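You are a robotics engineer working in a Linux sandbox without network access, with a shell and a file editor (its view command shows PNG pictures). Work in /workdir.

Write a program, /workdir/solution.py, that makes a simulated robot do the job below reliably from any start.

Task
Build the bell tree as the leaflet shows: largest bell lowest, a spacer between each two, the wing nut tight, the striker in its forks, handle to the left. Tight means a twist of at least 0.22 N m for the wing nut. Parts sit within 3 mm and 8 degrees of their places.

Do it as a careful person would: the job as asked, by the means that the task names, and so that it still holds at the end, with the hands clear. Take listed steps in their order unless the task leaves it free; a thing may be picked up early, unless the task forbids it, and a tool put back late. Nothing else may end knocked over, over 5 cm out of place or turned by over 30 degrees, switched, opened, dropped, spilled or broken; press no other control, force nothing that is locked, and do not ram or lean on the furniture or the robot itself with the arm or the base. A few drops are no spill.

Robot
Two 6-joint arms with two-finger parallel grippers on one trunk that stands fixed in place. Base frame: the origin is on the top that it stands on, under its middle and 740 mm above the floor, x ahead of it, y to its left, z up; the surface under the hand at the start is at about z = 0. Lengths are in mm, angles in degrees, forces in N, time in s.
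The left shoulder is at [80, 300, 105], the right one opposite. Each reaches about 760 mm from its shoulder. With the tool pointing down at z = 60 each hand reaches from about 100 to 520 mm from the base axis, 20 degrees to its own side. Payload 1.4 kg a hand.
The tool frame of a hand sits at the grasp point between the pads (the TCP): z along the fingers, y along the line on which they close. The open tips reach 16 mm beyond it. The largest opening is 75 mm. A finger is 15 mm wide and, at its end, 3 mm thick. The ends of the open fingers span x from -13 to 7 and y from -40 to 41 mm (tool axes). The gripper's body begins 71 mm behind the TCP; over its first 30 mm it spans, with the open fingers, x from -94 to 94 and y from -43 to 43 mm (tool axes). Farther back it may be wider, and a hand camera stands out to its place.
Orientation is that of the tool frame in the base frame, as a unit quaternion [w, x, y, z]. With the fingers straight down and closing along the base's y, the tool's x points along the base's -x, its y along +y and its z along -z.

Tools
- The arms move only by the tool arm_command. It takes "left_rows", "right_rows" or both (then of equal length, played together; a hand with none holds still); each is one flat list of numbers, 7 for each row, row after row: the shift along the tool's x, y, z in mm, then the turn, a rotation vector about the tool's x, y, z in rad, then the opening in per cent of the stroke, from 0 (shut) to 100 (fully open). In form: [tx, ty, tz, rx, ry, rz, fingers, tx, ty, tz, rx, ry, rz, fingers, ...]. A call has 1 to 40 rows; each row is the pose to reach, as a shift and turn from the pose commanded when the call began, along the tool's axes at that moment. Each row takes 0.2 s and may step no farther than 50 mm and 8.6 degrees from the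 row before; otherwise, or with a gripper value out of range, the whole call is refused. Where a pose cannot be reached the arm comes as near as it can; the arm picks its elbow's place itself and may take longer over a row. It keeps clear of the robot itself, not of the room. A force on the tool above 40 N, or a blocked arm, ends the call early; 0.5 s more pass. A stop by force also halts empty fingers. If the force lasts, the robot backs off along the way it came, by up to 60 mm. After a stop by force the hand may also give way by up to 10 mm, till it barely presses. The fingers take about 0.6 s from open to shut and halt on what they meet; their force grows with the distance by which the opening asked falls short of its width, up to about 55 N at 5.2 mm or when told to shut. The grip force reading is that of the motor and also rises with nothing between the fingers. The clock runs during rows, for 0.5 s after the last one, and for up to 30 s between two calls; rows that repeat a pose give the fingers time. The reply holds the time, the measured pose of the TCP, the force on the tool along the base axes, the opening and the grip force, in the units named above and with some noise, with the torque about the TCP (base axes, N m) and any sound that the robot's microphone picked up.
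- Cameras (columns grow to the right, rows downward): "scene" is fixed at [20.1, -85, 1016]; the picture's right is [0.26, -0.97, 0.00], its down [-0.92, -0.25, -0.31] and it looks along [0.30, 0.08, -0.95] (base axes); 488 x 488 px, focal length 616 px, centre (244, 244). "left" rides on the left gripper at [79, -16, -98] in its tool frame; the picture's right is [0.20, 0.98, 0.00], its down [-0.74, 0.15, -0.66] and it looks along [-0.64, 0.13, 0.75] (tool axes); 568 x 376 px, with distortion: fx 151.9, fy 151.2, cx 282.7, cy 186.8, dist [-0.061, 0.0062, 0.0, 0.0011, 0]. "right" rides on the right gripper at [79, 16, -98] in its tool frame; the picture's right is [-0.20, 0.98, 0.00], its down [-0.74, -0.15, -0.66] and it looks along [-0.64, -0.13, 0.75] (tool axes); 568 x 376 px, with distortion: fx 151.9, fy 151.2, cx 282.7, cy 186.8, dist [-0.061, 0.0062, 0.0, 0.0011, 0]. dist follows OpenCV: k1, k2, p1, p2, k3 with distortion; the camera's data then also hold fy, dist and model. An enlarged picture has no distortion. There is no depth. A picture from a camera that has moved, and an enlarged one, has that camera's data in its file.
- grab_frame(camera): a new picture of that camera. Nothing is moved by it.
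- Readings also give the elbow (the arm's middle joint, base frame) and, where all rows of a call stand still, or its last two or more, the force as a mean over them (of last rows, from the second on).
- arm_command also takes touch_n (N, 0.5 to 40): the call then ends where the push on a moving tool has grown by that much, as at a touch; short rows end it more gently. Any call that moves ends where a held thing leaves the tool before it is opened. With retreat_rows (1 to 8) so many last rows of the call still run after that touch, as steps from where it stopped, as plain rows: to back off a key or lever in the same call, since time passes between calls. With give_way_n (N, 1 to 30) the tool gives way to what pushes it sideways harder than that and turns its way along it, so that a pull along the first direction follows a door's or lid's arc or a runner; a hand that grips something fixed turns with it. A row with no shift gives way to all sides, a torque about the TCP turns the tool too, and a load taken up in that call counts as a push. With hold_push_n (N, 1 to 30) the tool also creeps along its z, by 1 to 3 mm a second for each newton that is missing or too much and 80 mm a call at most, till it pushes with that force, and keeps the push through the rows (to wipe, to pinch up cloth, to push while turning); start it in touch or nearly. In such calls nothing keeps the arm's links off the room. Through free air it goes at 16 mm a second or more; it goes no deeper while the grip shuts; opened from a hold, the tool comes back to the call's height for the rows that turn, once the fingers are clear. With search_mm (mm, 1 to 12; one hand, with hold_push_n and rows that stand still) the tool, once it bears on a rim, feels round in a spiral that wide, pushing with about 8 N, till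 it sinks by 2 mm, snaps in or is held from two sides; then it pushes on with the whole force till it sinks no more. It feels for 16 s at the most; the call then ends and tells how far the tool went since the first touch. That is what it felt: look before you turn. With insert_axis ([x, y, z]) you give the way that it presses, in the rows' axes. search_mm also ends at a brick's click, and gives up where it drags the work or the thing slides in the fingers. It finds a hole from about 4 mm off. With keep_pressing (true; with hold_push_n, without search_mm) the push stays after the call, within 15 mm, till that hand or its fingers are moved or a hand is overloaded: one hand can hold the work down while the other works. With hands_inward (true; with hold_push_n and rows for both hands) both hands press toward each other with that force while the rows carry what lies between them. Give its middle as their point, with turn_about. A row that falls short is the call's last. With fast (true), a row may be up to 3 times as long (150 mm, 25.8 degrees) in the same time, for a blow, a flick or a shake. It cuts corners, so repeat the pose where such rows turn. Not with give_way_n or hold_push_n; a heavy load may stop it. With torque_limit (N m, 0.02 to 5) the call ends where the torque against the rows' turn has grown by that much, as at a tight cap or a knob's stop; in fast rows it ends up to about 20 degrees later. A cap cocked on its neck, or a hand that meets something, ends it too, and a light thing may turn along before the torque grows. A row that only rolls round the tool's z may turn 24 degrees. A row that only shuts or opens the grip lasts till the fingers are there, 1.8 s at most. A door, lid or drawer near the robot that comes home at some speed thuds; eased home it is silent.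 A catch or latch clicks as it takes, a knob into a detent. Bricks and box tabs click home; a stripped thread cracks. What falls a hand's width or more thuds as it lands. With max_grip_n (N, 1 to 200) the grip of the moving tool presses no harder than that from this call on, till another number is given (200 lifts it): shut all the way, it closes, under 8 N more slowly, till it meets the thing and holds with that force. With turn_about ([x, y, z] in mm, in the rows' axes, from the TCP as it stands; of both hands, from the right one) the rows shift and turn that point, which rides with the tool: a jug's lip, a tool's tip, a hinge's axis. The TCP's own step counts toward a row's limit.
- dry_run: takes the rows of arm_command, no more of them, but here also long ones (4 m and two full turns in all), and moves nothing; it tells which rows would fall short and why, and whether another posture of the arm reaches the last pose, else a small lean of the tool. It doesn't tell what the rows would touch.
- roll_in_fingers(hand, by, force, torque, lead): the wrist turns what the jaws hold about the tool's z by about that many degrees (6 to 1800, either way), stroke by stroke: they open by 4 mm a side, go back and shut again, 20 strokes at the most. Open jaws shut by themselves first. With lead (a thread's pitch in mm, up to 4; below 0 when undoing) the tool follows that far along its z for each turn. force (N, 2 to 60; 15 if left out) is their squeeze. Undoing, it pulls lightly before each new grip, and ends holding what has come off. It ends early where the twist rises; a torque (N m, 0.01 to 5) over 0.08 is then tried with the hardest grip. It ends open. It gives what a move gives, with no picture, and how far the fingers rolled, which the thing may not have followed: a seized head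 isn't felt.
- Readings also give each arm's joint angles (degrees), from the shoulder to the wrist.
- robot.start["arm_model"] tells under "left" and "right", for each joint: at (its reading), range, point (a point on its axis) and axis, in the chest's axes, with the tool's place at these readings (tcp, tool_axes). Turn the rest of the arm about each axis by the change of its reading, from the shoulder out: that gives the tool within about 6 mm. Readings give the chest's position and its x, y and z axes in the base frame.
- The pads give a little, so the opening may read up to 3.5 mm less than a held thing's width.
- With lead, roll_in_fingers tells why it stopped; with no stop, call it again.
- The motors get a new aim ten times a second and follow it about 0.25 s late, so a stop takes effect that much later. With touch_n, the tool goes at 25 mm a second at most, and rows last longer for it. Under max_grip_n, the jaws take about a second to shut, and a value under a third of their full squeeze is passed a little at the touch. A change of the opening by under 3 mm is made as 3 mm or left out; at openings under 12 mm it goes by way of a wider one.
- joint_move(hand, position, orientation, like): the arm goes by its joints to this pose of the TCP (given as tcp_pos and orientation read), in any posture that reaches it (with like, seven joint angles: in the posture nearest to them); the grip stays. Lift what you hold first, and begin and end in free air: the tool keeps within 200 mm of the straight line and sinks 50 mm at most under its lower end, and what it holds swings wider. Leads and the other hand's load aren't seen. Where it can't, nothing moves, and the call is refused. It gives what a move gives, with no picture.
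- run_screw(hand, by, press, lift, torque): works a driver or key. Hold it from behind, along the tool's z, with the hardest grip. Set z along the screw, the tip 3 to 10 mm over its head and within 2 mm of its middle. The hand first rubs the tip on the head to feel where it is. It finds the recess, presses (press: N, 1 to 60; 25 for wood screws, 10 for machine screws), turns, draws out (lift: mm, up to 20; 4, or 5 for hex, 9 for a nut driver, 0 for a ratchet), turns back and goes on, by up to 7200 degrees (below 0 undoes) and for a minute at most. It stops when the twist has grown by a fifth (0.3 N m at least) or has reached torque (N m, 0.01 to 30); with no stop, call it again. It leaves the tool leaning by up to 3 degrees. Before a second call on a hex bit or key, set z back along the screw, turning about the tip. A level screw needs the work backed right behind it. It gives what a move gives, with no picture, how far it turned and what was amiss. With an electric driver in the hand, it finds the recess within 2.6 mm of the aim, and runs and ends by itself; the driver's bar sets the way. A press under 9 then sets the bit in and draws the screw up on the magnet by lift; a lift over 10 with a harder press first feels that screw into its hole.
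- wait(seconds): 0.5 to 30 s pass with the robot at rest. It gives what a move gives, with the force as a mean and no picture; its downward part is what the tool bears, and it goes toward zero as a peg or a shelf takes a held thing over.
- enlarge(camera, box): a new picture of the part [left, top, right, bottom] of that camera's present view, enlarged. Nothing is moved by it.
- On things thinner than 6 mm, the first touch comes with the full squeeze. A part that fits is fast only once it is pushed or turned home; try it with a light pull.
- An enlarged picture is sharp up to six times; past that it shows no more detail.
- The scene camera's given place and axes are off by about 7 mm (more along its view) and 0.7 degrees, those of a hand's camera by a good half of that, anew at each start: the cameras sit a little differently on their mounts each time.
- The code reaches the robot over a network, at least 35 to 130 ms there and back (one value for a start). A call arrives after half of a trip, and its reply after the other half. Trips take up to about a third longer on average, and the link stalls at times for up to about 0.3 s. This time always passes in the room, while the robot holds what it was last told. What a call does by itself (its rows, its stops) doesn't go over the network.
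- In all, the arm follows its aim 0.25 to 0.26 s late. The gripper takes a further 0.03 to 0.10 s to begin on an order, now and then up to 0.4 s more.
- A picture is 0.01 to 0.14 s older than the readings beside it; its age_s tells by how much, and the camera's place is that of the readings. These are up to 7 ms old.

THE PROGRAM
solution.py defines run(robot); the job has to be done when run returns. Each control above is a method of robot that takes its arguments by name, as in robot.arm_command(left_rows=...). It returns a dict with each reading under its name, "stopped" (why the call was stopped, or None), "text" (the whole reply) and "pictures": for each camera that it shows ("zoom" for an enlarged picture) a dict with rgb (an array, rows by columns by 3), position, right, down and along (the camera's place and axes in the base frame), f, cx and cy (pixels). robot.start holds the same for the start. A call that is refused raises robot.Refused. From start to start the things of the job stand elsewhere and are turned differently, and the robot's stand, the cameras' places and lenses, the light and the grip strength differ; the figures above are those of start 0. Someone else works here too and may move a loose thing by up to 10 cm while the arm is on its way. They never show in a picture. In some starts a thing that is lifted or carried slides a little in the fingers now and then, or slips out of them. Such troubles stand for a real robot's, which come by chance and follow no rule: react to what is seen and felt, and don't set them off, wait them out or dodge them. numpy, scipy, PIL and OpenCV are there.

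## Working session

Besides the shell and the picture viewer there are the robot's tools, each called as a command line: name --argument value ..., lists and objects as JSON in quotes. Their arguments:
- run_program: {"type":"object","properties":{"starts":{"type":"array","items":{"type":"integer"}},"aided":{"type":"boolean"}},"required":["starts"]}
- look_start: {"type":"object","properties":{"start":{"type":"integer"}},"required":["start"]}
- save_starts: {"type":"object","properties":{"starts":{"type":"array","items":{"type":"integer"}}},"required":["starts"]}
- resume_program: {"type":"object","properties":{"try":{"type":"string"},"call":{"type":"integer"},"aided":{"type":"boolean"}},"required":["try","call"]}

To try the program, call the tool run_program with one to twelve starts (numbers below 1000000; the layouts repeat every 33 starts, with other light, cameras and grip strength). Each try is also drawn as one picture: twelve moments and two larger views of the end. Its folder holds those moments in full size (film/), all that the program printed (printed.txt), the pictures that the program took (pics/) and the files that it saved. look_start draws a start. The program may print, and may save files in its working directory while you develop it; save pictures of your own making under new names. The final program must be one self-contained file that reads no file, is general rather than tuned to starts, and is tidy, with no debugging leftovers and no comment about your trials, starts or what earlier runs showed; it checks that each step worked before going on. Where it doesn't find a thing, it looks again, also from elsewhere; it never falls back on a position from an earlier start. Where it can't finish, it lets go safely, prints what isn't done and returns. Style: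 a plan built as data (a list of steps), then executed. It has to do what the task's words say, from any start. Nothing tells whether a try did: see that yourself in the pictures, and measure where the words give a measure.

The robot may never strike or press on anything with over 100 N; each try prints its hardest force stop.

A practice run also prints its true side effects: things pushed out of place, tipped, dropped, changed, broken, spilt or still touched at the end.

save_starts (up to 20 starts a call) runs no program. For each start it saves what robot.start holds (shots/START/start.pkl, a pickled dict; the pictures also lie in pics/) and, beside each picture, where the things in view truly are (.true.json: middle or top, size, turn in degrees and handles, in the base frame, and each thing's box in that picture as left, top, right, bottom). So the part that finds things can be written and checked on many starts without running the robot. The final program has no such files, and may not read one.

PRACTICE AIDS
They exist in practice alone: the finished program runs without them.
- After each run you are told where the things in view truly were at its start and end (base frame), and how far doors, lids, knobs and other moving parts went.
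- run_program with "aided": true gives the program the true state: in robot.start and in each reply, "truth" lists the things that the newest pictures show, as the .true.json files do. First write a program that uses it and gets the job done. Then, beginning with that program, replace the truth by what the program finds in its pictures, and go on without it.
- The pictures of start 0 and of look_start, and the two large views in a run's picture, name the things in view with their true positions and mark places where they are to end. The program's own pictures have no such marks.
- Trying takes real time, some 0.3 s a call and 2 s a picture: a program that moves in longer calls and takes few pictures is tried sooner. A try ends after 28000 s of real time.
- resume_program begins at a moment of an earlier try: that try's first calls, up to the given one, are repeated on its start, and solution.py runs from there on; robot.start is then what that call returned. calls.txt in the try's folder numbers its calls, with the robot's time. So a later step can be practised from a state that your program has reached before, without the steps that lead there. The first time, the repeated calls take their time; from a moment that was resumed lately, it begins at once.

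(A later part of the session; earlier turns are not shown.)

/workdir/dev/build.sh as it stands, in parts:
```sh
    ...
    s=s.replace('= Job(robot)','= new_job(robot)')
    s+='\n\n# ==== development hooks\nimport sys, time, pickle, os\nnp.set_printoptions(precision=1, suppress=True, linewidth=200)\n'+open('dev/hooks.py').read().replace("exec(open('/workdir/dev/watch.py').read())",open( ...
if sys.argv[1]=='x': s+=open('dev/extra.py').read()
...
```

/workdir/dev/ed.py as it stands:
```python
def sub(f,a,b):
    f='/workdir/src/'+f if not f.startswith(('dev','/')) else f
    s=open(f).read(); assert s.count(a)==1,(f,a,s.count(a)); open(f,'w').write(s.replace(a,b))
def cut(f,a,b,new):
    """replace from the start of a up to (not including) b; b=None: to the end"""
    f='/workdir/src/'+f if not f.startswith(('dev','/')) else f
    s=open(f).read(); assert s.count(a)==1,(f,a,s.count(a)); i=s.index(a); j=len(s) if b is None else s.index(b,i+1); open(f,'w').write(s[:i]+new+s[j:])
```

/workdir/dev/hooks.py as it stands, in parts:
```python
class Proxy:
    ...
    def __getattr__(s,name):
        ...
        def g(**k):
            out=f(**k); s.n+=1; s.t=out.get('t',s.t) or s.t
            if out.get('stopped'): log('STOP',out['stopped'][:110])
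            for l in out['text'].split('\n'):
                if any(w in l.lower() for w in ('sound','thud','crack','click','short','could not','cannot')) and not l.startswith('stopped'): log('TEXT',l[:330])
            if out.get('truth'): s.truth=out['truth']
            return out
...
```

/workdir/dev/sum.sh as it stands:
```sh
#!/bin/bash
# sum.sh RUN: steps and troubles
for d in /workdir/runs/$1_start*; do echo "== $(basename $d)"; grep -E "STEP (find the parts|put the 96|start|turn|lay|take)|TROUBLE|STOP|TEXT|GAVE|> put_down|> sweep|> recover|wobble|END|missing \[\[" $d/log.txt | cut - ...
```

```bash
cd /workdir && cat src/j_ways.py src/d_vision.py
```

```text
# ---------------------------------------------------------------- ways to take a part and to bring it somewhere

HOVER = 45.0
WIDE = 62.0
NUT_START = 174.0
STRIKER_PLACE = np.array([-7.5, FORK_Y, FORK_FLOOR + 3])
PAD = np.array([(x, 0, z) for z in np.arange(-8, 16.1, 0.5) for x in np.linspace(5, -6.1 - 0.89 * (16 - z), 24)])


def pinch(point, depth, heading, lean):
    """The tool's pose with a point between the middles of the pads, and their lowest corner depth mm under it."""
    R = aim(heading, lean)
    pad = PAD @ R.T
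    chord = pad[np.abs(pad[:, 2] - pad[:, 2].min() - depth) < 0.5]
    return Pose(point - (chord.min(0) + chord.max(0)) / 2, R)


def heading_of(tool):
    return bearing(tool.R[:, 1]) - 90


class Grasp:
    """A way for an arm to take a part: by a point of it where it has some width, at a turn from its own direction."""

    def __init__(self, arm, point, depth, width, turned, lean):
        self.arm, self.point, self.depth, self.width, self.turned, self.lean = arm, point, depth, width, turned, lean
        self.opening = width + 19

    def pose(self, part):
        facing = part.pose.yaw if part.upright else bearing(part.pose.R[:, 2])
        return pinch(part.pose(self.point), self.depth, facing + self.turned, self.lean)

    def held(self, part):
        return self.pose(part).inverse() @ part.pose


def all_grasps(arm, part):
    turns, leans = (0, 180), (-34, -24, -12, 0, 15, 25, 30, 35, 40, 45, 50, 55)
    if part.kind == 'striker':
        holds, leans = [(x * X, 5.5, 15 if x < -45 else 5) for x in (-76, -58, 0, 15, 62)], (-25, -10, 5, 20, 35)
    elif not part.upright:
        holds, leans = [(16.5 * Z, 6.5, 42) if part.kind == 'nut' else (5 * Z, 5, 19)], (-40, -32, 34, 42)
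    elif part.kind == 'nut':
        holds = [(5.5 * Z, 3.5, 2 * HUB_RADIUS)]
    else:
        holds, turns = [((part.neck + 4.5) * Z, 3, 2 * SPACER_RADIUS)], range(0, 360, 10)
    return [Grasp(arm, *hold, turned, lean) for hold in holds for turned in turns for lean in leans]


def on_rod(stand, part, held, heading, height):
    """The tool's pose, at a heading, with the part that it holds round the rod and its seat at a height."""
    tool = Pose(ROD + Z * (height - part.seat)) @ held.inverse()
    return stand @ tool.turned(rot_z(heading - stand.yaw - heading_of(tool)), ROD)


def in_forks(stand, held, roll, above=0.0):
    return stand @ Pose(STRIKER_PLACE + above * Z, rot_x(roll)) @ held.inverse()


def ease(space, poses, least=5.0):
    """How well an arm can take some poses, by the room and by the joints' freedom; None where it cannot."""
    room, spare = 14.0, 18.0
    for pose in poses:
        room = min(room, space.room_at(pose, 2.5 if space.arm.part else 5))
        if room < least:
            return None
        spare = min(spare, joint_room(space.arm.solve(pose)))
    return room + 0.5 * spare


def best_of(choices):
    """The best of some (merit, choice), leaving out those without a merit; (None, None) if none is left."""
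    return max((pair for pair in choices if pair[0] is not None), key=lambda pair: pair[0], default=(None, None))


def accepted(grasp, part):
    """Whether the arm will go to a grasp; it is asked where the hand comes near the robot's body."""
    pose = grasp.pose(part)
    cramped = gaps_to(np.array(ROBOT_SOLIDS), pose.p).min() < 150
    return not (cramped and any(grasp.arm.refuses(pose.shifted(height * Z)) for height in (0, HOVER)))


def longest_run(values, good):
    runs = [list(run) for passes, run in itertools.groupby(values, good) if passes]
    return max(runs, key=len, default=[])


class Planner:
    """Chooses grasps and places by the room that the arms have. Nothing moves here."""

    def __init__(self, bench):
        self.bench = bench
        self.failures = []

    def space(self, arm, opening, **options):
        """An arm's room. A hand that already holds a part may use up the allowance for its sitting askew."""
        space = self.bench.space(arm, opening, other=parked(self.bench.other(arm)), **options)
        space.hand[:, 3] -= 3 * bool(arm.part)
        return space

    def headings(self, arm, step):
        outward = bearing(self.bench.stand.pose(ROD) - arm_base(arm.hand))
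        return outward + step * np.arange(-(100 // step), 100 // step + 1)

    def grasps(self, part):
        """The grasps for which there is room, with their merits, the best first."""
        found, others = [], np.array(self.bench.solids(but=part))
        for arm in self.bench.workers():
            spaces = {}
            for grasp in all_grasps(arm, part):
                if grasp.opening not in spaces:
                    spaces[grasp.opening] = self.space(arm, grasp.opening, but=part)
                pose = grasp.pose(part)
                merit = ease(spaces[grasp.opening], [pose, pose.shifted(HOVER * Z), pose.shifted(HOVER / 2 * Z)])
                if merit is not None:
                    sight = np.linspace(pose(arm.mount.p) + HOVER * Z, part.pose(grasp.point), 9)
                    merit += min(gaps_to(others, sight).min(), 8)
                    merit -= max(size(pose.p - arm_base(arm.hand)) - 450, 0) / 50
                    merit -= sum(8 * np.exp(-(pose_gap(pose, failed) / 30) ** 2) for failed in self.failures)
                    found.append((merit, grasp))
        return sorted(found, key=lambda pair: -pair[0])

    def rod_way(self, arm, part, held, opening):
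        """The merit and (heading, drop) of the best way to let a held part down the rod."""
        stand = self.bench.stand
        tight, roomy = self.space(arm, opening - 19, but=part), self.space(arm, opening, but=part, rod=False)

        def poses(heading, drop):
            heights = stand.level() + drop, ROD_TOP + part.seat + 22, (stand.level() + ROD_TOP) / 2
            return [on_rod(stand.pose, part, held, heading, height) for height in heights]

        headings = self.headings(arm, 10)
        for drop in (3, 6, 10, 15, 20, 26, 32, 39, 46):
            merit, heading = best_of((ease(roomy, poses(heading, drop)), heading) for heading in headings
                                     if tight.room_at(poses(heading, drop)[0], 1) > 4.5)
            if merit is not None:
                return merit - 0.3 * drop, (heading, drop)
        return None, None

    def nut_way(self, arm, part, held, opening):
        """The merit and (first heading, last heading) of the best way to start a held nut on the thread."""
        space, stand = self.space(arm, opening, but=part, rod=False), self.bench.stand.pose
        arc = longest_run(self.headings(arm, 10), lambda heading: ease(
            space, [on_rod(stand, part, held, heading, height) for height in (NUT_START - 8, ROD_TOP + 22)]))
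        return (min(len(arc), 11) * 2.0, (arc[-1], max(arc[0], arc[-1] - 120))) if len(arc) > 5 else (None, None)

    def fork_way(self, arm, part, held, opening):
        """The merit and the roll of the best way to lay the held striker in its forks, if it can be with an edge up."""
        space, stand = self.space(arm, opening - 9, but=part), self.bench.stand.pose
        ways = [(ease(space, [in_forks(stand, held, roll, above) for above in (0, 20, HOVER)]), roll)
                for roll in range(-50, 51, 10)]
        return best_of((merit and merit - 15 * (abs(roll) != 30), roll) for merit, roll in ways)

    def way(self, arm, part, held, opening):
        return {'nut': self.nut_way, 'striker': self.fork_way}.get(part.kind, self.rod_way)(arm, part, held, opening)

    def direct(self, part, known):
        """The merit and the best grasp with which a part can go straight to its place; known keeps the ways."""
        choices = []
        for merit, grasp in self.grasps(part) if part.upright else []:
            key = grasp.arm, grasp.lean, grasp.point[0], grasp.turned * (part.kind == 'striker')
            if key not in known:
                known[key] = self.way(grasp.arm, part, grasp.held(part), grasp.opening)[0]
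            choices += [(merit + known[key], grasp)] if known[key] else []
        choices.sort(key=lambda choice: -choice[0])
        return next((choice for choice in choices if accepted(choice[1], part)), (None, None))

    def free_spots(self, part):
        """Free spots of the table, those first that are handy to the arm that is nearest to the stand."""
        bench = self.bench
        spots = block(np.arange(120, 620, 30), np.arange(-480, 481, 30), [10])
        room = gaps_to(np.array(bench.solids(but=part) + ROBOT_SOLIDS), spots).min(1) - max(part.width, 40) / 2
        foot = min((arm_base(arm.hand) for arm in bench.workers()), key=lambda foot: size(foot - bench.stand.pose(ROD)))
        merit = (np.minimum(room, 50) - np.abs(np.linalg.norm((spots - foot)[:, :2], axis=1) - 330) / 3
                 - np.linalg.norm(spots - part.pose.p, axis=1) / 10)
        usable = (room > 18) & (inside_by(bench.fence(), spots[:, :2]) > 135)
        return spots[usable][np.argsort(-merit[usable])]

    def table_ways(self, arm, part, held, opening):
        """The tool's poses at which a held part can be set down upright, with the part as it will then rest."""
        space = self.space(arm, opening, but=part, load=carried(held, part.balls()))
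        leans = sorted(range(-42, 56, 2), key=lambda lean: Pose(R=aim(0, lean) @ held.R).tilt)
        leans = [lean for lean in leans if Pose(R=aim(0, lean) @ held.R).tilt < (1.5 if part.upright else 17)] or leans[:1]
        for spot in self.free_spots(part)[:60:2]:
            for aside in (0, 45, -45, 90, -90):
                for lean in leans[::3]:
                    R = aim(bearing(spot - arm_base(arm.hand)) + aside, lean) @ held.R
                    tool = part.resting(spot, R).pose @ held.inverse()
                    tool = tool.shifted(max(1.5 - tool(PAD)[:, 2].min(), 0) * Z)
                    if Pose(R=R).tilt < 20 and ease(space, [tool, tool.shifted(HOVER * Z)], 8):
                        yield tool, part.resting(spot, swing(R[:, 2], Z) @ R)
                        break

    def table_way(self, arm, part, held, opening, known):
        """Where to set a held part down so that it can then go straight to its place: (tool's pose, part) or None."""
        for tool, lying in itertools.islice(self.table_ways(arm, part, held, opening), 25):
            with self.bench.supposing(part, lying.pose):
                if self.direct(part, known)[1]:
                    return tool, lying
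        return None

    def detour(self, part, known):
        """A grasp and a way to set a part down where it can be taken better; (None, None) if there is none."""
        tried = set()
        for _, grasp in self.grasps(part):
            key = grasp.arm, grasp.lean, grasp.point[0], grasp.turned * (part.kind == 'striker' or not part.upright)
            if key not in tried and len(tried) < 12 and accepted(grasp, part):
                tried.add(key)
                way = self.table_way(grasp.arm, part, grasp.held(part), grasp.opening, known)
                if way:
                    return grasp, way
        return None, None

    def sweep_way(self, part):
        """An arm, its pose with its lower finger beside a far part's neck, and a shift that sweeps the part nearer.

        The hand lies nearly level and is rolled, which lifts its camera off the table.
        """
        ways, neck, others = [], part.pose(part.neck * Z), np.array(self.bench.solids(but=part))
        for arm in self.bench.workers():
            space, outward = self.space(arm, WIDE, but=part), bearing(neck - arm_base(arm.hand))
            for aside, lean, roll in itertools.product((-28, -20, -12, 12, 20, 28), (60, 65, 70, 75), (-50, -35, 35, 50)):
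                R = aim(outward + aside, lean) @ rot_z(roll)
                lower, along = -np.sign(R[2, 1]), rot_z(outward + aside) @ X
                push = rot_z(90 * np.sign(aside)) @ along
                tool = Pose(neck + 9 * along - (BOSS_RADIUS + 6) * push + Z - R @ [5, lower * WIDE / 2, 16], R)
                shift = 65 * rot_z(18 * np.sign(aside)) @ push
                path = part.pose(10 * Z) + np.linspace(0, 1, 5)[:, None] * shift
                if lower * R[:, 1] @ push < 0 and gaps_to(others, path).min() > max(part.width, 20) / 2 + 4:
                    merit = ease(space, [tool, tool.shifted(25 * Z), tool.shifted(shift)], 8)
                    ways.append((merit and merit + abs(aside) / 4 - lean / 5, (arm, tool, shift)))
        return best_of(ways)[1]

    def turning_way(self, part):
        """The arm, its lean and its range of headings that give the longest strokes at the nut."""
        ways, nut = [], self.bench.stand.pose(ROD + Z * (THREAD_FOOT + 8))
        for arm, lean in itertools.product(self.bench.workers(), (25, 30, 35, 40, 45, 50)):
            space = self.space(arm, WIDE, but=part, rod=False)
            arc = longest_run(self.headings(arm, 4), lambda heading: ease(
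                space, [pinch(nut + Z * rise, 5, heading, lean) for rise in (0, 8)], 8))
            if arc:
                ways.append((min(arc[-1] - arc[0], 116) - abs(lean - 30) / 4, (arm, lean, arc[0], arc[-1])))
        return best_of(ways)[1]
# ---------------------------------------------------------------- pictures

MIXES = {'gold': (0.5, 0.5, -1.0), 'red': (1.0, -1.0, 0.0), 'grey': (1.5, 0.0, -1.5),
         'bright': (0.33, 0.33, 0.33), 'dark': (-0.33, -0.33, -0.33)}


class View:
    """A picture without distortion and the pose of its camera."""

    def __init__(self, picture, pose=None):
        self.rgb = np.asarray(picture['rgb'], np.float32)
        self.pose = pose or camera_pose(picture)
        self.f = float(picture['f'])
        self.centre = np.array([picture['cx'], picture['cy']], float) - 0.5
        self.shape = self.rgb.shape[:2]
        self.hidden = np.zeros(self.shape, np.uint8)
        self.maps = {}

    def depth(self, points):
        return (np.asarray(points, float) - self.pose.p) @ self.pose.R[:, 2]

    def project(self, points):
        v = (np.asarray(points, float) - self.pose.p) @ self.pose.R
        return v[..., :2] / np.maximum(v[..., 2:], 5.0) * self.f + self.centre

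    def rays(self, pixels):
        v = (np.asarray(pixels, float) - self.centre) / self.f
        return unit(np.concatenate([v, np.ones_like(v[..., :1])], -1) @ self.pose.R.T)

    def within(self, pixels, border=2):
        pixels = np.asarray(pixels)
        return ((pixels >= border) & (pixels <= np.array(self.shape[::-1]) - 1 - border)).all(-1)

    def outline(self, points):
        pixels = np.clip(self.project(points), -2e4, 2e4).astype(np.float32)
        return cv2.convexHull(pixels)[:, 0]

    def mask(self, points):
        mask = np.zeros(self.shape, np.uint8)
        if self.depth(points).max() > 5:
            cv2.fillConvexPoly(mask, np.round(self.outline(points) * 8).astype(np.int32), 1, shift=3)
        return mask

    def hide(self, points, margin=2):
        """Leave out of all fits what a convex body covers."""
        disc = cv2.getStructuringElement(cv2.MORPH_ELLIPSE, (2 * margin + 1,) * 2)
        self.hidden |= cv2.dilate(self.mask(points), disc)

    def shown(self, pixels):
        u = np.clip(np.round(pixels).astype(int), 0, np.array(self.shape[::-1]) - 1)
        return self.within(pixels) & (self.hidden[u[..., 1], u[..., 0]] == 0)

    def edge_map(self, edge):
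        """A picture that falls by about 1 across an outline of that kind, from inside to outside."""
        if edge not in self.maps:
            level = cv2.blur(self.rgb.mean(2), (61, 61)) + 30
            image = self.rgb / level[..., None] * 2.2 if edge == 'any' else self.rgb @ np.float32(MIXES[edge]) / level * 1.5
            self.maps[edge] = cv2.GaussianBlur(image, (0, 0), 0.7)
        return self.maps[edge]

    def grain(self, edge):
        if (edge, 'grain') not in self.maps:
            steps = np.atleast_3d(np.diff(self.edge_map(edge)[::4], axis=1))
            self.maps[edge, 'grain'] = float(np.median(np.linalg.norm(steps, axis=2)))
        return self.maps[edge, 'grain']

    def shrunk(self, factor):
        """The same view with its pixels larger by a factor."""
        (cx, cy), scale = (self.centre + 0.5) / factor, {'dsize': None, 'fx': 1 / factor, 'fy': 1 / factor}
        view = View({'rgb': cv2.resize(self.rgb, interpolation=cv2.INTER_AREA, **scale),
                     'f': self.f / factor, 'cx': cx, 'cy': cy}, self.pose)
        view.hidden = cv2.resize(self.hidden, interpolation=cv2.INTER_NEAREST, **scale)
        return view

    def slopes(self, edge, blur):
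        if (edge, blur) not in self.maps:
            image = cv2.GaussianBlur(self.edge_map(edge), (0, 0), blur) * blur * 0.3
            self.maps[edge, blur] = cv2.Sobel(image, -1, 1, 0), cv2.Sobel(image, -1, 0, 1)
        return self.maps[edge, blur]


def camera_pose(picture):
    axes = np.column_stack([picture['right'], picture['down'], picture['along']])
    return Pose(picture['position'], Rotation.from_matrix(axes).as_matrix())


def sample(image, pixels):
    pixels = np.asarray(pixels, np.float32)
    return cv2.remap(image, pixels[..., 0], pixels[..., 1], cv2.INTER_LINEAR, borderMode=cv2.BORDER_REPLICATE)


def inside_by(hull, pixels):
    """How far pixels lie inside a convex outline."""
    along = np.roll(hull, -1, 0) - hull
    keep = np.linalg.norm(along, axis=1) > 1e-3
    inward = unit(along[keep])[:, ::-1] * [-1, 1]
    return (pixels @ inward.T - (hull[keep] * inward).sum(1)).min(1, initial=1e6)


def trace(view, pieces, pose, spacing=5.0):
    """Points along the visible outline of each piece: (piece, points in the part's frame, pixels, normals)."""
    outlines = []
    for piece in pieces:
        world = pose(piece.points)
        facing = piece.facing is None or unit(view.pose.p - world.mean(0)) @ pose.R @ piece.facing > 0.2
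        if facing and view.depth(world).min() > 10:
            pixels = view.project(world)
            order = cv2.convexHull(pixels.astype(np.float32), returnPoints=False)[:, 0]
            if len(order) > 2:
                outlines.append((piece, order, pixels[order], view.depth(world[order])))
    traced = []
    for piece, order, hull, depth in outlines:
        if not piece.edge:
            continue
        along = np.roll(hull, -1, 0) - hull
        length = np.linalg.norm(along, axis=1) + 1e-9
        ends = np.cumsum(length)
        count = int(np.clip(ends[-1] / spacing, 12, 400))
        at = (np.arange(count) + 0.5) * ends[-1] / count
        i = np.searchsorted(ends, at)
        j = (i + 1) % len(order)
        share = 1 - (ends[i] - at) / length[i]
        pixels = hull[i] + along[i] * share[:, None]
        share = (share * depth[i] / (share * depth[i] + (1 - share) * depth[j]))[:, None]
        points = piece.points[order[i]] * (1 - share) + piece.points[order[j]] * share
        normals = unit(along[i])[:, ::-1] * [1, -1]
        keep = view.shown(pixels)
        for other, _, cover, _ in outlines:
            if other is not piece and other.layer >= piece.layer:
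                keep &= inside_by(cover, pixels) < -1.5
        if keep.any():
            traced.append((piece, points[keep], pixels[keep], normals[keep]))
    return traced


def edge_offsets(view, edge, pixels, normals, reach):
    """How far along each normal the edge lies, and how strong it is."""
    steps = np.arange(-reach - 1, reach + 1.01, 0.5)
    lines = pixels[:, None] + steps[None, :, None] * normals[:, None]
    across = normals[:, None, ::-1] * [1, -1]
    image = view.edge_map(edge)
    profile = sum(sample(image, lines + across * k) for k in (-1.5, 0, 1.5)) / 3
    fall = profile[:, :-2] - profile[:, 2:]
    fall = np.linalg.norm(fall, axis=2) if edge == 'any' else fall
    steps = steps[1:-1]
    peak = (fall[:, 1:-1] >= fall[:, :-2]) & (fall[:, 1:-1] > fall[:, 2:])
    merit = peak * np.sqrt(np.maximum(fall[:, 1:-1], 0)) * np.exp(-0.7 * (steps[1:-1] / reach) ** 2)
    i, k = np.arange(len(pixels)), merit.argmax(1) + 1
    a, b, c = fall[i, k - 1], fall[i, k], fall[i, k + 1]
    offsets = steps[k] + np.clip(0.25 * (a - c) / np.minimum(a - 2 * b + c, -1e-6), -0.3, 0.3)
    return offsets, np.where(merit.max(1) > 0, b - 2 * view.grain(edge), 0.0)


class Fit:
    """A part's pose as fitted to pictures, with the share of its outline that was found."""

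    def __init__(self, pose, support, count, shares):
        self.pose, self.support, self.count, self.shares = pose, support, count, shares

    @property
    def evenness(self):
        """The share that was found, with each kind of piece counting the same however long its outline is."""
        kinds = collections.defaultdict(list)
        for piece, share in self.shares.items():
            kinds[piece.layer, piece.weight].append(share)
        return np.mean([np.mean(shares) for shares in kinds.values()] or [0.0])


def fit_outline(views, pieces, start, slack, prior=None, anchor=(0, 0, 0), reaches=(10, 6, 4, 2.5, 2, 2)):
    """Move a part until its outline lies on the edges in the pictures.

    slack: how far the anchor (x, y, z) and the turn (about x, y, z) may be from the prior pose.
    """
    prior, pose, firm = prior or start, start, 1 / np.asarray(slack, float) ** 2
    shares = {}
    for reach in reaches:
        pivot, rows, misses, weights, shares = pose(anchor), [], [], [], {}
        for view in views:
            for piece, points, pixels, normals in trace(view, pieces, pose):
                offsets, strength = edge_offsets(view, piece.edge, pixels, normals, reach)
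                world = pose(points)
                local = (world - view.pose.p) @ view.pose.R
                slope = np.c_[normals, -(normals * local[:, :2]).sum(1) / local[:, 2]] * view.f / local[:, 2:]
                slope = slope @ view.pose.R.T
                rows.append(np.c_[slope, np.radians(np.cross(world - pivot, slope))])
                misses.append(offsets)
                weights.append(np.clip((strength - 0.02) / 0.06, 0, 1) * piece.weight)
                shares.setdefault(piece, []).extend((strength > 0.03) & (np.abs(offsets) < 1.2))
        if not rows:
            break
        rows, misses, weights = np.vstack(rows), np.concatenate(misses), np.concatenate(weights)
        away = np.r_[pivot - prior(anchor), turn_of(pose.R @ prior.R.T)]
        step = np.zeros(6)
        for scale in (1.0, 0.5, 0.3, 0.25):
            w = weights / (1 + ((misses - rows @ step) / (scale * reach)) ** 2) ** 2 / (0.45 * reach) ** 2
            normal = rows.T @ (rows * w[:, None]) + np.diag(firm)
            step = np.linalg.solve(normal, rows.T @ (w * misses) - firm * away)
        pose = pose.turned(turn(step[3:]), pivot).shifted(step[:3])
    found = np.concatenate([[]] + list(shares.values()))
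    return Fit(pose, found.mean() if len(found) else 0.0, int(found.sum()),
               {piece: float(np.mean(hits)) for piece, hits in shares.items()})


def slide_outline(view, pieces, pose, reach):
    """Swing a part about the camera, by up to reach pixels, to where its outline meets the most edge."""
    reach = int(np.clip(reach, 6, 110))
    step = 2 + reach // 30
    blur = step + 0.5
    shifts = block(range(-reach, reach + 1, step), range(-reach, reach + 1, step), [0])[:, :2]
    merit, middle = np.zeros(len(shifts)), []
    for piece, _, pixels, normals in trace(view, pieces, pose, spacing=8.0):
        at = shifts[:, None] + pixels
        du, dv = (np.atleast_3d(sample(image, at)) for image in view.slopes(piece.edge, blur))
        rise, cross = (du * n[:, :1] + dv * n[:, 1:] for n in (normals, normals[:, ::-1] * [1, -1]))
        fall = np.linalg.norm(rise, axis=2) if piece.edge == 'any' else -rise[..., 0]
        merit += (np.clip(fall - np.linalg.norm(cross, axis=2), 0, 0.5) * view.shown(at)).sum(1) * piece.weight
        middle.append(pixels)
    if not middle:
        return pose
    middle = np.vstack(middle).mean(0)
    best = shifts[np.argmax(merit * (1 - 0.15 * (shifts ** 2).sum(1) / reach ** 2))]
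    return pose.turned(swing(view.rays(middle), view.rays(middle + best)), view.pose.p)
```

```bash
cd /workdir && cat src/h_find.py
```

```text
# ---------------------------------------------------------------- finding things in a wide picture

def hide_robot(view, arms):
    ball = unit(block(*[(-1, 0, 1)] * 3))
    bodies = [lathe([(55, 0), (55, 60)], 12), lathe([(30, 0), (30, 400)], 8)]
    for arm in arms:
        foot = arm_base(arm.hand)
        joints = [foot, *arm_chain(arm.hand, arm.q + arm.errors[:6])[0]]
        bodies += [block((-38, 38), (-102, 102), (-105, -102)) + foot, lathe([(37, -105), (37, 0)], 12, foot)]
        bodies += [np.vstack([a + 42 * ball, b + 42 * ball]) for a, b in zip(joints, joints[1:])]
        bodies += [arm.pose(body) for body in gripper_bodies(arm.opening)]
    for body in bodies:
        if view.depth(body).min() > -40:
            view.hide(body)
    return view


def surfaces(view):
    """Which pixels show the table, which something golden or red, and which stand out from what is around them."""
    rgb = cv2.GaussianBlur(view.rgb, (0, 0), 0.7) + 8
    logs = np.log(rgb)
    blue, green, light = logs[..., 2] - logs[..., 0], logs[..., 1] - logs[..., 0], np.log(rgb.mean(2))
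    rays = view.rays(np.stack(np.meshgrid(*map(np.arange, view.shape[::-1])), -1))
    below = (rays[..., 2] < np.percentile(rays[..., 2], 40)) & (view.hidden == 0)
    bluest = below & (blue >= np.percentile(blue[below], 60))
    local = light - cv2.medianBlur(np.uint8(light * 45), 25) / 45
    blue, green, light = (image - np.median(image[bluest]) for image in (blue, green, light))
    red = (green < -0.55) & (green < 0.62 * blue)
    return {'table': (blue > -0.2) & (light > -1.1), 'red': red, 'gold': (blue < -1.0) & ~red,
            'steel': (blue < -0.2) & (blue > -0.9) & (light > -0.8), 'pale': light > -0.3,
            'speck': np.abs(local) > 0.17}


def table_points(view):
    """Points near the camera at which it shows the bare table."""
    points = block(*[np.arange(-375, 376, 25)] * 2, [0]) + view.pose.p * [1, 1, 0]
    pixels, table = view.project(points), cv2.erode(np.float32(surfaces(view)['table']), np.ones((15, 15)))
    return points[view.shown(pixels) & (view.depth(points) > 30) & (sample(table, pixels[None])[0] > 0.9)]


def search(probes, xs, ys, yaws):
    """The pose on the table at which groups of points meet the most evidence, and its score.

    A probe is (points, weight, [(view, evidence)]); evidence runs from -1 to 1.
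    """
    def scores(places, yaw):
        total = 0
        for points, weight, pictures in probes:
            world = np.float32(places[:, None] + points @ rot_z(yaw).T)
            found = sum(sample(evidence, view.project(world)) for view, evidence in pictures)
            total = total + weight * np.clip(found, -1, 1).mean(1)
        return total

    for _ in range(2):
        places = block(xs, ys, [0])
        table = np.array([scores(places, yaw) for yaw in yaws])
        i, j = np.unravel_index(table.argmax(), table.shape)
        pose = Pose(places[j], rot_z(yaws[i]))
        xs, ys, yaws = (best + (values[1] - values[0]) * np.linspace(-1.2, 1.2, 9)
                        for best, values in zip((*pose.p[:2], pose.yaw), (xs, ys, yaws)))
    return pose, table.max()


def evidence(view, values):
    """A blurred picture of evidence, which is 0 where the view shows nothing."""
    image = cv2.GaussianBlur(np.float32(values), (0, 0), 1.5) * (view.hidden == 0)
    image[[0, -1]] = image[:, [0, -1]] = 0
    return view, image


def guess_stand(view):
    """The stand's pose, but for half a turn, or None."""
    seen = surfaces(view)
    plate = [evidence(view, np.where(seen['table'], -1, np.where(seen['gold'] | seen['red'], 0, 1 - 0.5 * seen['pale'])))]
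    xs, ys = np.linspace(-70, 70, 4), np.linspace(-54, 54, 4)
    around = np.vstack([block(xs, (-88, 88), [5]), block((-105, 105), ys, [5])])
    x, y = view.pose.p[:2]
    pose, score = search([(block(xs, ys, [10]), 1, plate), (around, -1, plate)],
                         np.arange(70, x + 480, 15), np.arange(y - 480, y + 480, 15), np.arange(0, 180, 12))
    return pose if score > 1.2 else None


def guess_leaflet(views):
    """The leaflet's pose, by its print and by the free table before and beside it, or None."""
    printed, table = [], []
    for view in views:
        seen = surfaces(view)
        specks = cv2.blur(np.float32(seen['speck'] & ~seen['table'] & (view.hidden == 0)), (15, 15))
        paper = cv2.blur(np.float32(seen['pale'] & ~seen['table']), (15, 15)) > 0.4
        printed.append(evidence(view, np.where(seen['table'], -1, np.where(paper & (specks > 0.03), 1, -0.2))))
        table.append(evidence(view, np.where(seen['table'], 1, -1)))
    xs = np.linspace(-190, 190, 7)
    face = block(xs, [0], np.linspace(30, 235, 4))
    ends = block((-240, 240), [0], (0, 30, 90, 150, 210))
    face[:, 1], ends[:, 1] = LEAFLET_SLOPE * face[:, 2], LEAFLET_SLOPE * ends[:, 2]
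    pose, score = search([(face, 1.5, printed), (ends, -0.7, printed), (block(xs, [-18], [0]), 0.5, table),
                          (block(xs, [12], [8]), -0.5, table)],
                         np.arange(250, 750, 25), np.arange(-400, 450, 25), np.arange(-150, -9, 10))
    return pose if score > 1.2 else None


def guess_nut(view, spot, doubt):
    """The nut near a spot, upright and on its side, by its upper faces, which mirror the ceiling."""
    def mirrored(points):
        return np.vstack([points, np.array(points) * [-1, 1, 1]])

    ridge = np.array([(10, 0, 15), (13, 0, 19.3), (16, 0, 21), (19, 0, 21)])
    upright = (lathe([(6.2, HUB_HEIGHT)], 10), mirrored(ridge),
               np.vstack([mirrored(ridge + 5 * Y), mirrored(ridge - 5 * Y), block((-4, 4), (-11, 11), [HUB_HEIGHT])]))
    lying = (block((-3, 0, 3), [8], (2, 6, 10)), mirrored([(12, 1.7, 7), (13, 1.7, 13), (18, 1.7, 14), (16, 1.7, 19), (19, 1.7, 19)]),
             mirrored([(8, 1.7, 19), (12, 1.7, 24), (18, 1.7, 24), (24, 1.7, 20), (24, 1.7, 13), (19, 1.7, 7), (14, 1.7, 1)]))
    steel = [evidence(view, np.where(surfaces(view)['steel'], 1, -1))]
    guesses, reach = [], np.arange(-doubt, doubt + 1, 2.0)
    for R, (hub, wings, around), period in ((np.eye(3), upright, 180), (rot_x(90), lying, 360)):
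        nut = Part('nut', Pose()).resting(np.zeros(3), R)
        pose, score = search([(nut.pose(hub), 0.4, steel), (nut.pose(wings), 0.6, steel), (nut.pose(around), -0.6, steel)],
                             spot[0] + reach, spot[1] + reach, np.arange(0, period, 10))
        guesses += [nut.at(pose @ nut.pose)] * bool(score > 0.5)
    return guesses


def blobs(mask):
    """The middle, length, width and direction of each patch of a map, in cells."""
    for contour in cv2.findContours(np.uint8(mask), cv2.RETR_EXTERNAL, cv2.CHAIN_APPROX_SIMPLE)[0]:
        middle, (a, b), angle = cv2.minAreaRect(contour)
        yield np.array(middle), max(a, b) + 1, min(a, b) + 1, angle + 90 * (b > a)


def guess_parts(view, kind):
    """For each patch that may be a part of some kind, the ways in which it may lie there."""
    seen, cell = surfaces(view), 2.0
    corner = view.pose.p[:2] - 560
    plane = np.stack(np.meshgrid(*[np.arange(0, 1120, cell)] * 2), -1) + corner
    points = np.dstack([plane, np.full(plane.shape[:2], 7.0)])
    pixels = view.project(points)
    known = view.shown(pixels) & (view.depth(points) > 30) & (plane[..., 0] > 30)
    known &= np.linalg.norm(plane - view.pose.p[:2], axis=2) < min(560, 2.2 * view.pose.p[2])
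    wanted = {'bell': seen['gold'], 'spacer': seen['red'], 'striker': ~seen['table'], 'nut': ~seen['table'] | seen['speck']}
    mask = np.uint8((sample(np.float32(wanted[kind]), pixels) > 0.4) & known)
    mask = cv2.morphologyEx(mask, cv2.MORPH_CLOSE, np.ones((5, 5)))
    table = np.float32(sample(np.float32(seen['table']), pixels) > 0.5) * known

    def free_around(middle, radius):
        return sample(table, lathe([(radius / cell, 0)], 24)[None, :, :2] + middle).mean()

    guesses = []
    if kind == 'bell':
        outlines = cv2.findContours(mask, cv2.RETR_EXTERNAL, cv2.CHAIN_APPROX_SIMPLE)[0]
        room = cv2.distanceTransform(cv2.drawContours(mask, outlines, -1, 1, -1), cv2.DIST_L2, 5) * cell
        for _ in range(12):
            _, radius, _, middle = cv2.minMaxLoc(room)
            cv2.circle(room, middle, int((radius + 15) / cell), 0, -1)
            if 18 < radius < 60 and free_around(np.array(middle), radius + 14) > 0.15:
                widths = sorted(BELL_WIDTHS, key=lambda width: abs(width - 2 * radius - 4))
                guesses.append([Part(kind, Pose([*(corner + np.array(middle) * cell), 0]), width) for width in widths])
        return guesses
    (shortest, longest), widest = {'spacer': ((12, 42), 30), 'nut': ((14, 75), 50), 'striker': ((135, 220), 45)}[kind]
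    for middle, length, width, angle in sorted(blobs(mask), key=lambda blob: -blob[1] * blob[2]):
        if shortest < length * cell < longest and 6 < width * cell < widest:
            if kind == 'spacer' or free_around(middle, length * cell / 2 + 10) > 0.4:
                guesses.append(Part(kind, Pose()).restings(corner + middle * cell, angle))
    return guesses
```

```bash
cd /workdir && python3 - <<'P'
import sys
sys.path.insert(0,'dev')
from ed import *
sub('dev/hooks.py',"            for l in out['text'].split('\\n'):","            for l in out['text'].split('\\n')*(name!='dry_run'):")
P
sed -i 's/| cut -c1/| grep -v "would fall short" | cut -c1/' dev/sum.sh
awk '$1>=560 && $1<=1000' runs/040_start35/log.txt | grep -E "swing|twist|STOP|STEP|TROUBLE|pull" | cut -c1-170 | head -120
```

```text
600 760s  STEP put the 56 mm bell on the rod
642 814s  STEP start the wing nut on the thread
701 891s  STEP turn the wing nut tight
709 905s  swing to 16 at 15 True Mz -0.04 op 61.80 F [ 1.3  3.3 -2.4] nut <[298.5 115.5 174.2] y106 t0>
713 908s  swing to 14 at 14 True Mz 0.01 op 61.80 F [ 1.3 -2.7  1.3] nut <[298.8 114.4 174.5] y104 t0>
715 917s  swing to -94 at -94 True Mz 0.07 op 40.80 F [-2.7 -0.5  0.2] nut <[298.8 114.4 174.5] y104 t0>
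715 917s  twist 0.07 h -93.9 op 40.80
718 926s  swing to 19 at 19 True Mz -0.05 op 61.80 F [ 0.3  3.6 -2. ] nut <[298.8 114.4 174.2] y176 t0>
722 929s  swing to 19 at 19 True Mz -0.01 op 61.80 F [ 0.3 -2.5  1.4] nut <[298.5 114.6 173.7] y176 t0>
724 937s  STOP stopped in row 27 (left hand): the torque grew by the amount asked; the commanded pose is 
724 937s  swing to -94 at -52 False Mz -0.09 op 15.00 F [0.5 1.3 0.4] nut <[298.5 114.6 173.7] y176 t0>
724 937s  > pull_tight left [298.5 114.6 181.7] 50 -93.85
726 939s   twist 0.08 h -54.2 op 15.00
727 941s   twist 0.05 h -57.1 op 15.00
728 942s   twist 0.06 h -60.2 op 15.00
729 944s   twist 0.08 h -63.2 op 15.00
730 945s   twist 0.06 h -66.3 op 15.00
731 947s   twist 0.07 h -69.4 op 15.00
732 948s   twist 0.05 h -72.3 op 15.00
733 950s   twist 0.07 h -75.3 op 15.00
734 951s   twist 0.09 h -78.2 op 15.00
735 952s   twist 0.06 h -81.0 op 15.00
736 954s   twist 0.09 h -84.1 op 15.00
737 955s   twist 0.07 h -87.4 op 15.00
738 957s   twist 0.03 h -90.6 op 15.00
739 958s   twist 0.08 h -93.6 op 15.00
739 958s  pull_tight -> False  
742 965s  swing to -26 at -27 True Mz -0.06 op 61.80 F [-0.4  3.  -3.1] nut <[298.5 114.6 173.3] y-116 t0>
746 968s  swing to -26 at -25 True Mz -0.05 op 61.80 F [ 1.2  1.  -2. ] nut <[296.9 113.9 173.6] y-116 t0>
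749 971s  > pull_tight left [296.9 113.9 181.6] 50 -93.85
750 972s   twist 0.05 h -28.4 op 41.10
751 974s   twist 0.04 h -31.1 op 41.10
752 975s   twist 0.07 h -34.5 op 41.10
753 977s   twist 0.10 h -37.2 op 41.10
754 978s   twist 0.07 h -40.7 op 41.10
755 980s   twist 0.07 h -43.4 op 41.10
756 981s   twist 0.10 h -46.0 op 41.10
757 983s   twist 0.09 h -49.0 op 41.10
758 984s   twist 0.06 h -52.0 op 41.10
759 986s   twist 0.07 h -55.3 op 41.10
760 987s   twist 0.06 h -58.5 op 41.10
761 989s   twist 0.10 h -61.1 op 41.10
762 990s   twist 0.10 h -64.0 op 41.10
763 992s   twist 0.09 h -67.1 op 41.10
764 993s   twist 0.11 h -70.4 op 41.10
765 994s   twist 0.07 h -72.9 op 41.10
766 996s   twist 0.03 h -76.2 op 41.10
767 997s   twist 0.08 h -79.2 op 41.10
768 999s   twist 0.07 h -81.8 op 41.10
769 1000s   twist 0.08 h -85.1 op 41.10
770 1002s   twist 0.08 h -88.1 op 41.10
771 1003s   twist 0.04 h -91.1 op 41.10
772 1004s   twist 0.10 h -93.9 op 41.10
772 1004s  pull_tight -> False  
775 1013s  swing to 19 at 18 True Mz 0.00 op 62.10 F [ 0.4  2.6 -2.8] nut <[296.9 113.9 173.3] y176 t0>
779 1016s  swing to 19 at 19 True Mz -0.03 op 62.10 F [ 1.  -0.4 -1.6] nut <[298.5 114.6 173.3] y176 t0>
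780 1018s  > pull_tight left [298.5 114.6 181.3] 50 -93.85
781 1019s   twist 0.07 h 16.2 op 15.00
782 1020s   twist 0.05 h 13.8 op 15.00
783 1022s   twist 0.10 h 10.5 op 15.00
784 1023s   twist 0.05 h 7.2 op 15.00
785 1025s   twist 0.05 h 4.6 op 15.00
786 1026s   twist 0.06 h 1.5 op 15.00
787 1028s   twist 0.05 h -1.8 op 15.00
788 1029s   twist 0.06 h -4.5 op 15.00
789 1030s   twist 0.09 h -7.4 op 15.00
790 1032s   twist 0.08 h -10.5 op 15.00
791 1033s   twist 0.06 h -13.3 op 15.00
792 1035s   twist 0.04 h -16.4 op 15.00
793 1036s   twist 0.08 h -19.6 op 15.00
794 1038s   twist 0.05 h -23.0 op 15.00
795 1039s   twist 0.10 h -25.7 op 15.00
796 1041s   twist 0.06 h -28.8 op 15.00
797 1042s   twist 0.05 h -31.7 op 15.00
798 1044s   twist 0.03 h -34.7 op 15.00
799 1045s   twist 0.08 h -38.1 op 15.00
800 1046s   twist 0.08 h -40.4 op 15.00
801 1048s   twist 0.06 h -43.9 op 15.00
802 1049s   twist 0.08 h -46.6 op 15.00
803 1051s   twist 0.08 h -50.0 op 15.00
804 1052s   twist 0.10 h -52.6 op 15.00
805 1054s   twist 0.09 h -55.4 op 15.00
806 1055s   twist 0.06 h -58.7 op 15.00
807 1056s   twist 0.08 h -61.5 op 15.00
808 1058s   twist 0.04 h -65.0 op 15.00
809 1059s   twist 0.07 h -67.8 op 15.00
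810 1061s   twist 0.07 h -70.6 op 15.00
811 1062s   twist 0.10 h -73.9 op 15.00
812 1064s   twist 0.05 h -76.8 op 15.00
813 1065s   twist 0.05 h -79.8 op 15.00
814 1067s   twist 0.08 h -82.9 op 15.00
815 1068s   twist 0.08 h -85.8 op 15.00
816 1070s   twist 0.08 h -88.8 op 15.00
817 1071s   twist 0.06 h -91.9 op 15.00
818 1072s   twist 0.07 h -94.8 op 15.00
818 1072s  pull_tight -> False  
821 1079s  swing to -27 at -27 True Mz -0.03 op 62.40 F [ 0.   2.2 -2.7] nut <[298.5 114.6 172.9] y-117 t0>
825 1082s  swing to -27 at -26 True Mz -0.07 op 62.40 F [ 0.5  1.1 -1.5] nut <[297.1 113.6 173.1] y-117 t0>
828 1085s  > pull_tight left [297.1 113.6 181.1] 50 -93.85
829 1087s   twist 0.08 h -29.7 op 41.10
830 1088s   twist 0.06 h -33.1 op 41.10
831 1090s   twist 0.09 h -35.9 op 41.10
832 1091s   twist 0.08 h -38.9 op 41.10
833 1093s   twist 0.07 h -42.2 op 41.10
834 1094s   twist 0.04 h -45.1 op 41.10
835 1096s   twist 0.11 h -48.5 op 41.10
836 1097s   twist 0.09 h -51.4 op 41.10
837 1098s   twist 0.08 h -54.7 op 41.10
838 1100s   twist 0.07 h -57.5 op 41.10
839 1101s   twist 0.05 h -60.3 op 41.10
840 1103s   twist 0.09 h -63.3 op 41.10
841 1104s   twist 0.04 h -66.1 op 41.10
842 1106s   twist 0.07 h -69.6 op 41.10
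843 1107s   twist 0.09 h -72.4 op 41.10
844 1108s   twist 0.08 h -75.2 op 41.10
845 1110s   twist 0.08 h -78.2 op 41.10
846 1111s   twist 0.10 h -81.2 op 41.10
847 1113s   twist 0.06 h -84.5 op 41.10
848 1114s   twist 0.03 h -87.5 op 41.10
849 1116s   twist 0.11 h -90.5 op 41.10
```

```bash
cd /workdir && for s in 35 36 38 39 46; do echo == $s; n=$(grep -n "STEP lay" runs/040_start$s/log.txt | head -1 | cut -d: -f1); head -$n runs/040_start$s/log.txt | grep -E "twist|swing|pull_t" | tail -32 | awk '{ if ($3=="twist") printf "%s@%s ", $4, $6; else print "\n" $0 }' | cut -c1-400; echo; done
```

```text
== 35
0.09@-56.5 0.08@-59.8 0.04@-62.2 0.13@-65.2 0.11@-68.5 0.07@-71.2 0.11@-74.3 0.12@-77.3 0.10@-80.1 0.12@-83.2 0.13@-86.2 0.13@-89.6 0.18@-92.5 
1554 2142s  pull_tight -> False  

1557 2150s  swing to 20 at 20 True Mz -0.03 op 62.10 F [ 0.4  3.3 -2.4] nut <[296.7 113.5 166.9] y177 t0>

1561 2153s  swing to 20 at 20 True Mz -0.01 op 62.10 F [ 0.  -2.6  1.5] nut <[298.3 115.4 166.8] y177 t0>

1562 2155s  > pull_tight left [298.3 115.4 174.8] 50 -93.85
0.16@17.5 0.15@14.0 0.15@11.3 0.21@8.6 0.17@5.4 0.24@2.5 0.21@-0.5 0.28@-3.2 0.28@-6.3 0.32@-9.0 0.28@-11.8 0.35@-15.0 0.36@-18.1 0.43@-21.1 
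1576 2175s  pull_tight -> True  

== 36
0.12@-11.8 0.14@-14.9 0.12@-17.9 0.15@-20.8 0.13@-23.8 0.13@-26.7 0.12@-29.7 0.11@-32.6 0.16@-35.8 0.11@-38.7 0.13@-41.6 0.13@-44.9 0.25@-47.9 0.14@-51.1 0.25@-54.1 
1302 1767s   pull_tight -> False  

1305 1775s   swing to 58 at 58 True Mz 0.01 op 61.90 F [-1.4  1.7 -1.9] nut <[ 380.6 -268.4  165.6] y-144 t0>

1309 1778s   swing to 58 at 59 True Mz 0.01 op 61.90 F [ 0.3 -0.2  0.7] nut <[ 380.1 -267.9  165.1] y-144 t0>

1310 1780s   > pull_tight right [ 380.1 -267.9  173.1] 50 -53.98
0.21@56.9 0.20@54.0 0.24@51.2 0.20@48.2 0.28@45.0 0.32@42.5 0.28@39.6 0.30@36.8 0.36@33.6 0.34@30.9 0.41@27.8 0.43@24.8 
1322 1797s   pull_tight -> True  

== 38
0.08@9.8 0.11@6.9 0.12@4.0 0.10@0.7 0.13@-2.4 0.11@-4.9 0.13@-8.4 0.12@-11.0 0.14@-14.0 0.17@-17.0 0.15@-19.9 0.15@-23.1 0.10@-26.5 0.19@-29.3 0.17@-32.0 0.19@-35.2 0.22@-38.0 0.18@-41.3 
1733 2192s pull_tight -> False  

1736 2200s swing to 71 at 71 True Mz -0.03 op 61.90 F [-3.6  1.3 -2.4] nut <[ 412.1 -182.1  166.1] y-131 t0>

1740 2202s swing to 71 at 71 True Mz 0.00 op 61.90 F [-1.5 -0.4 -1.8] nut <[ 411.5 -180.9  166.6] y-131 t0>

1741 2204s > pull_tight right [ 411.5 -180.9  174.6] 50 -41.11
0.27@69.6 0.20@66.5 0.23@63.9 0.26@60.6 0.24@58.0 0.36@54.8 0.31@52.0 0.34@49.4 0.39@45.9 
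1750 2216s pull_tight -> True  

== 39
0.08@-54.6 0.13@-57.4 0.09@-60.7 0.10@-63.7 0.12@-66.6 0.11@-69.5 0.12@-72.5 0.15@-75.6 0.17@-78.6 0.15@-81.4 0.17@-84.4 0.15@-87.3 0.17@-90.4 0.18@-93.4 0.16@-96.8 0.18@-99.5 0.20@-102.5 0.21@-105.6 0.21@-108.5 0.20@-111.7 
1293 1808s pull_tight -> False  

1296 1816s swing to 1 at 1 True Mz -0.02 op 61.90 F [-0.6  2.7 -2.4] nut <[288.3   8.3 166.4] y158 t0>

1300 1818s swing to 1 at 1 True Mz 0.00 op 61.90 F [-0.1  0.8 -2.1] nut <[289.7   8.4 166.8] y158 t0>

1301 1820s > pull_tight left [289.7   8.4 174.8] 45 -111.45
0.17@-0.4 0.20@-3.2 0.21@-6.3 0.28@-9.2 0.36@-12.2 0.35@-15.2 0.38@-18.1 
1308 1830s pull_tight -> True  

== 46
0.08@-89.1 0.08@-91.9 0.08@-95.3 0.12@-98.0 0.11@-101.0 0.09@-103.9 0.12@-107.2 
1191 1644s pull_tight -> False  

1194 1652s swing to 5 at 5 True Mz -0.07 op 61.90 F [-0.2  2.8 -2.1] nut <[308.4  33.8 166.1] y163 t0>

1198 1656s swing to 5 at 6 True Mz -0.08 op 61.90 F [-0.2  2.  -2.1] nut <[309.4  34.5 167.4] y163 t0>

1201 1660s > pull_tight left [309.4  34.5 175.4] 50 -106.54
0.12@3.0 0.14@0.5 0.12@-2.8 0.13@-5.4 0.16@-8.5 0.22@-11.3 0.17@-14.4 0.18@-17.4 0.21@-20.0 0.20@-23.1 0.23@-26.3 0.29@-29.8 0.24@-32.5 0.28@-35.2 0.33@-38.5 0.30@-40.9 0.32@-44.0 0.35@-47.0 0.36@-49.8 0.39@-52.7 
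1221 1687s pull_tight -> True  
```

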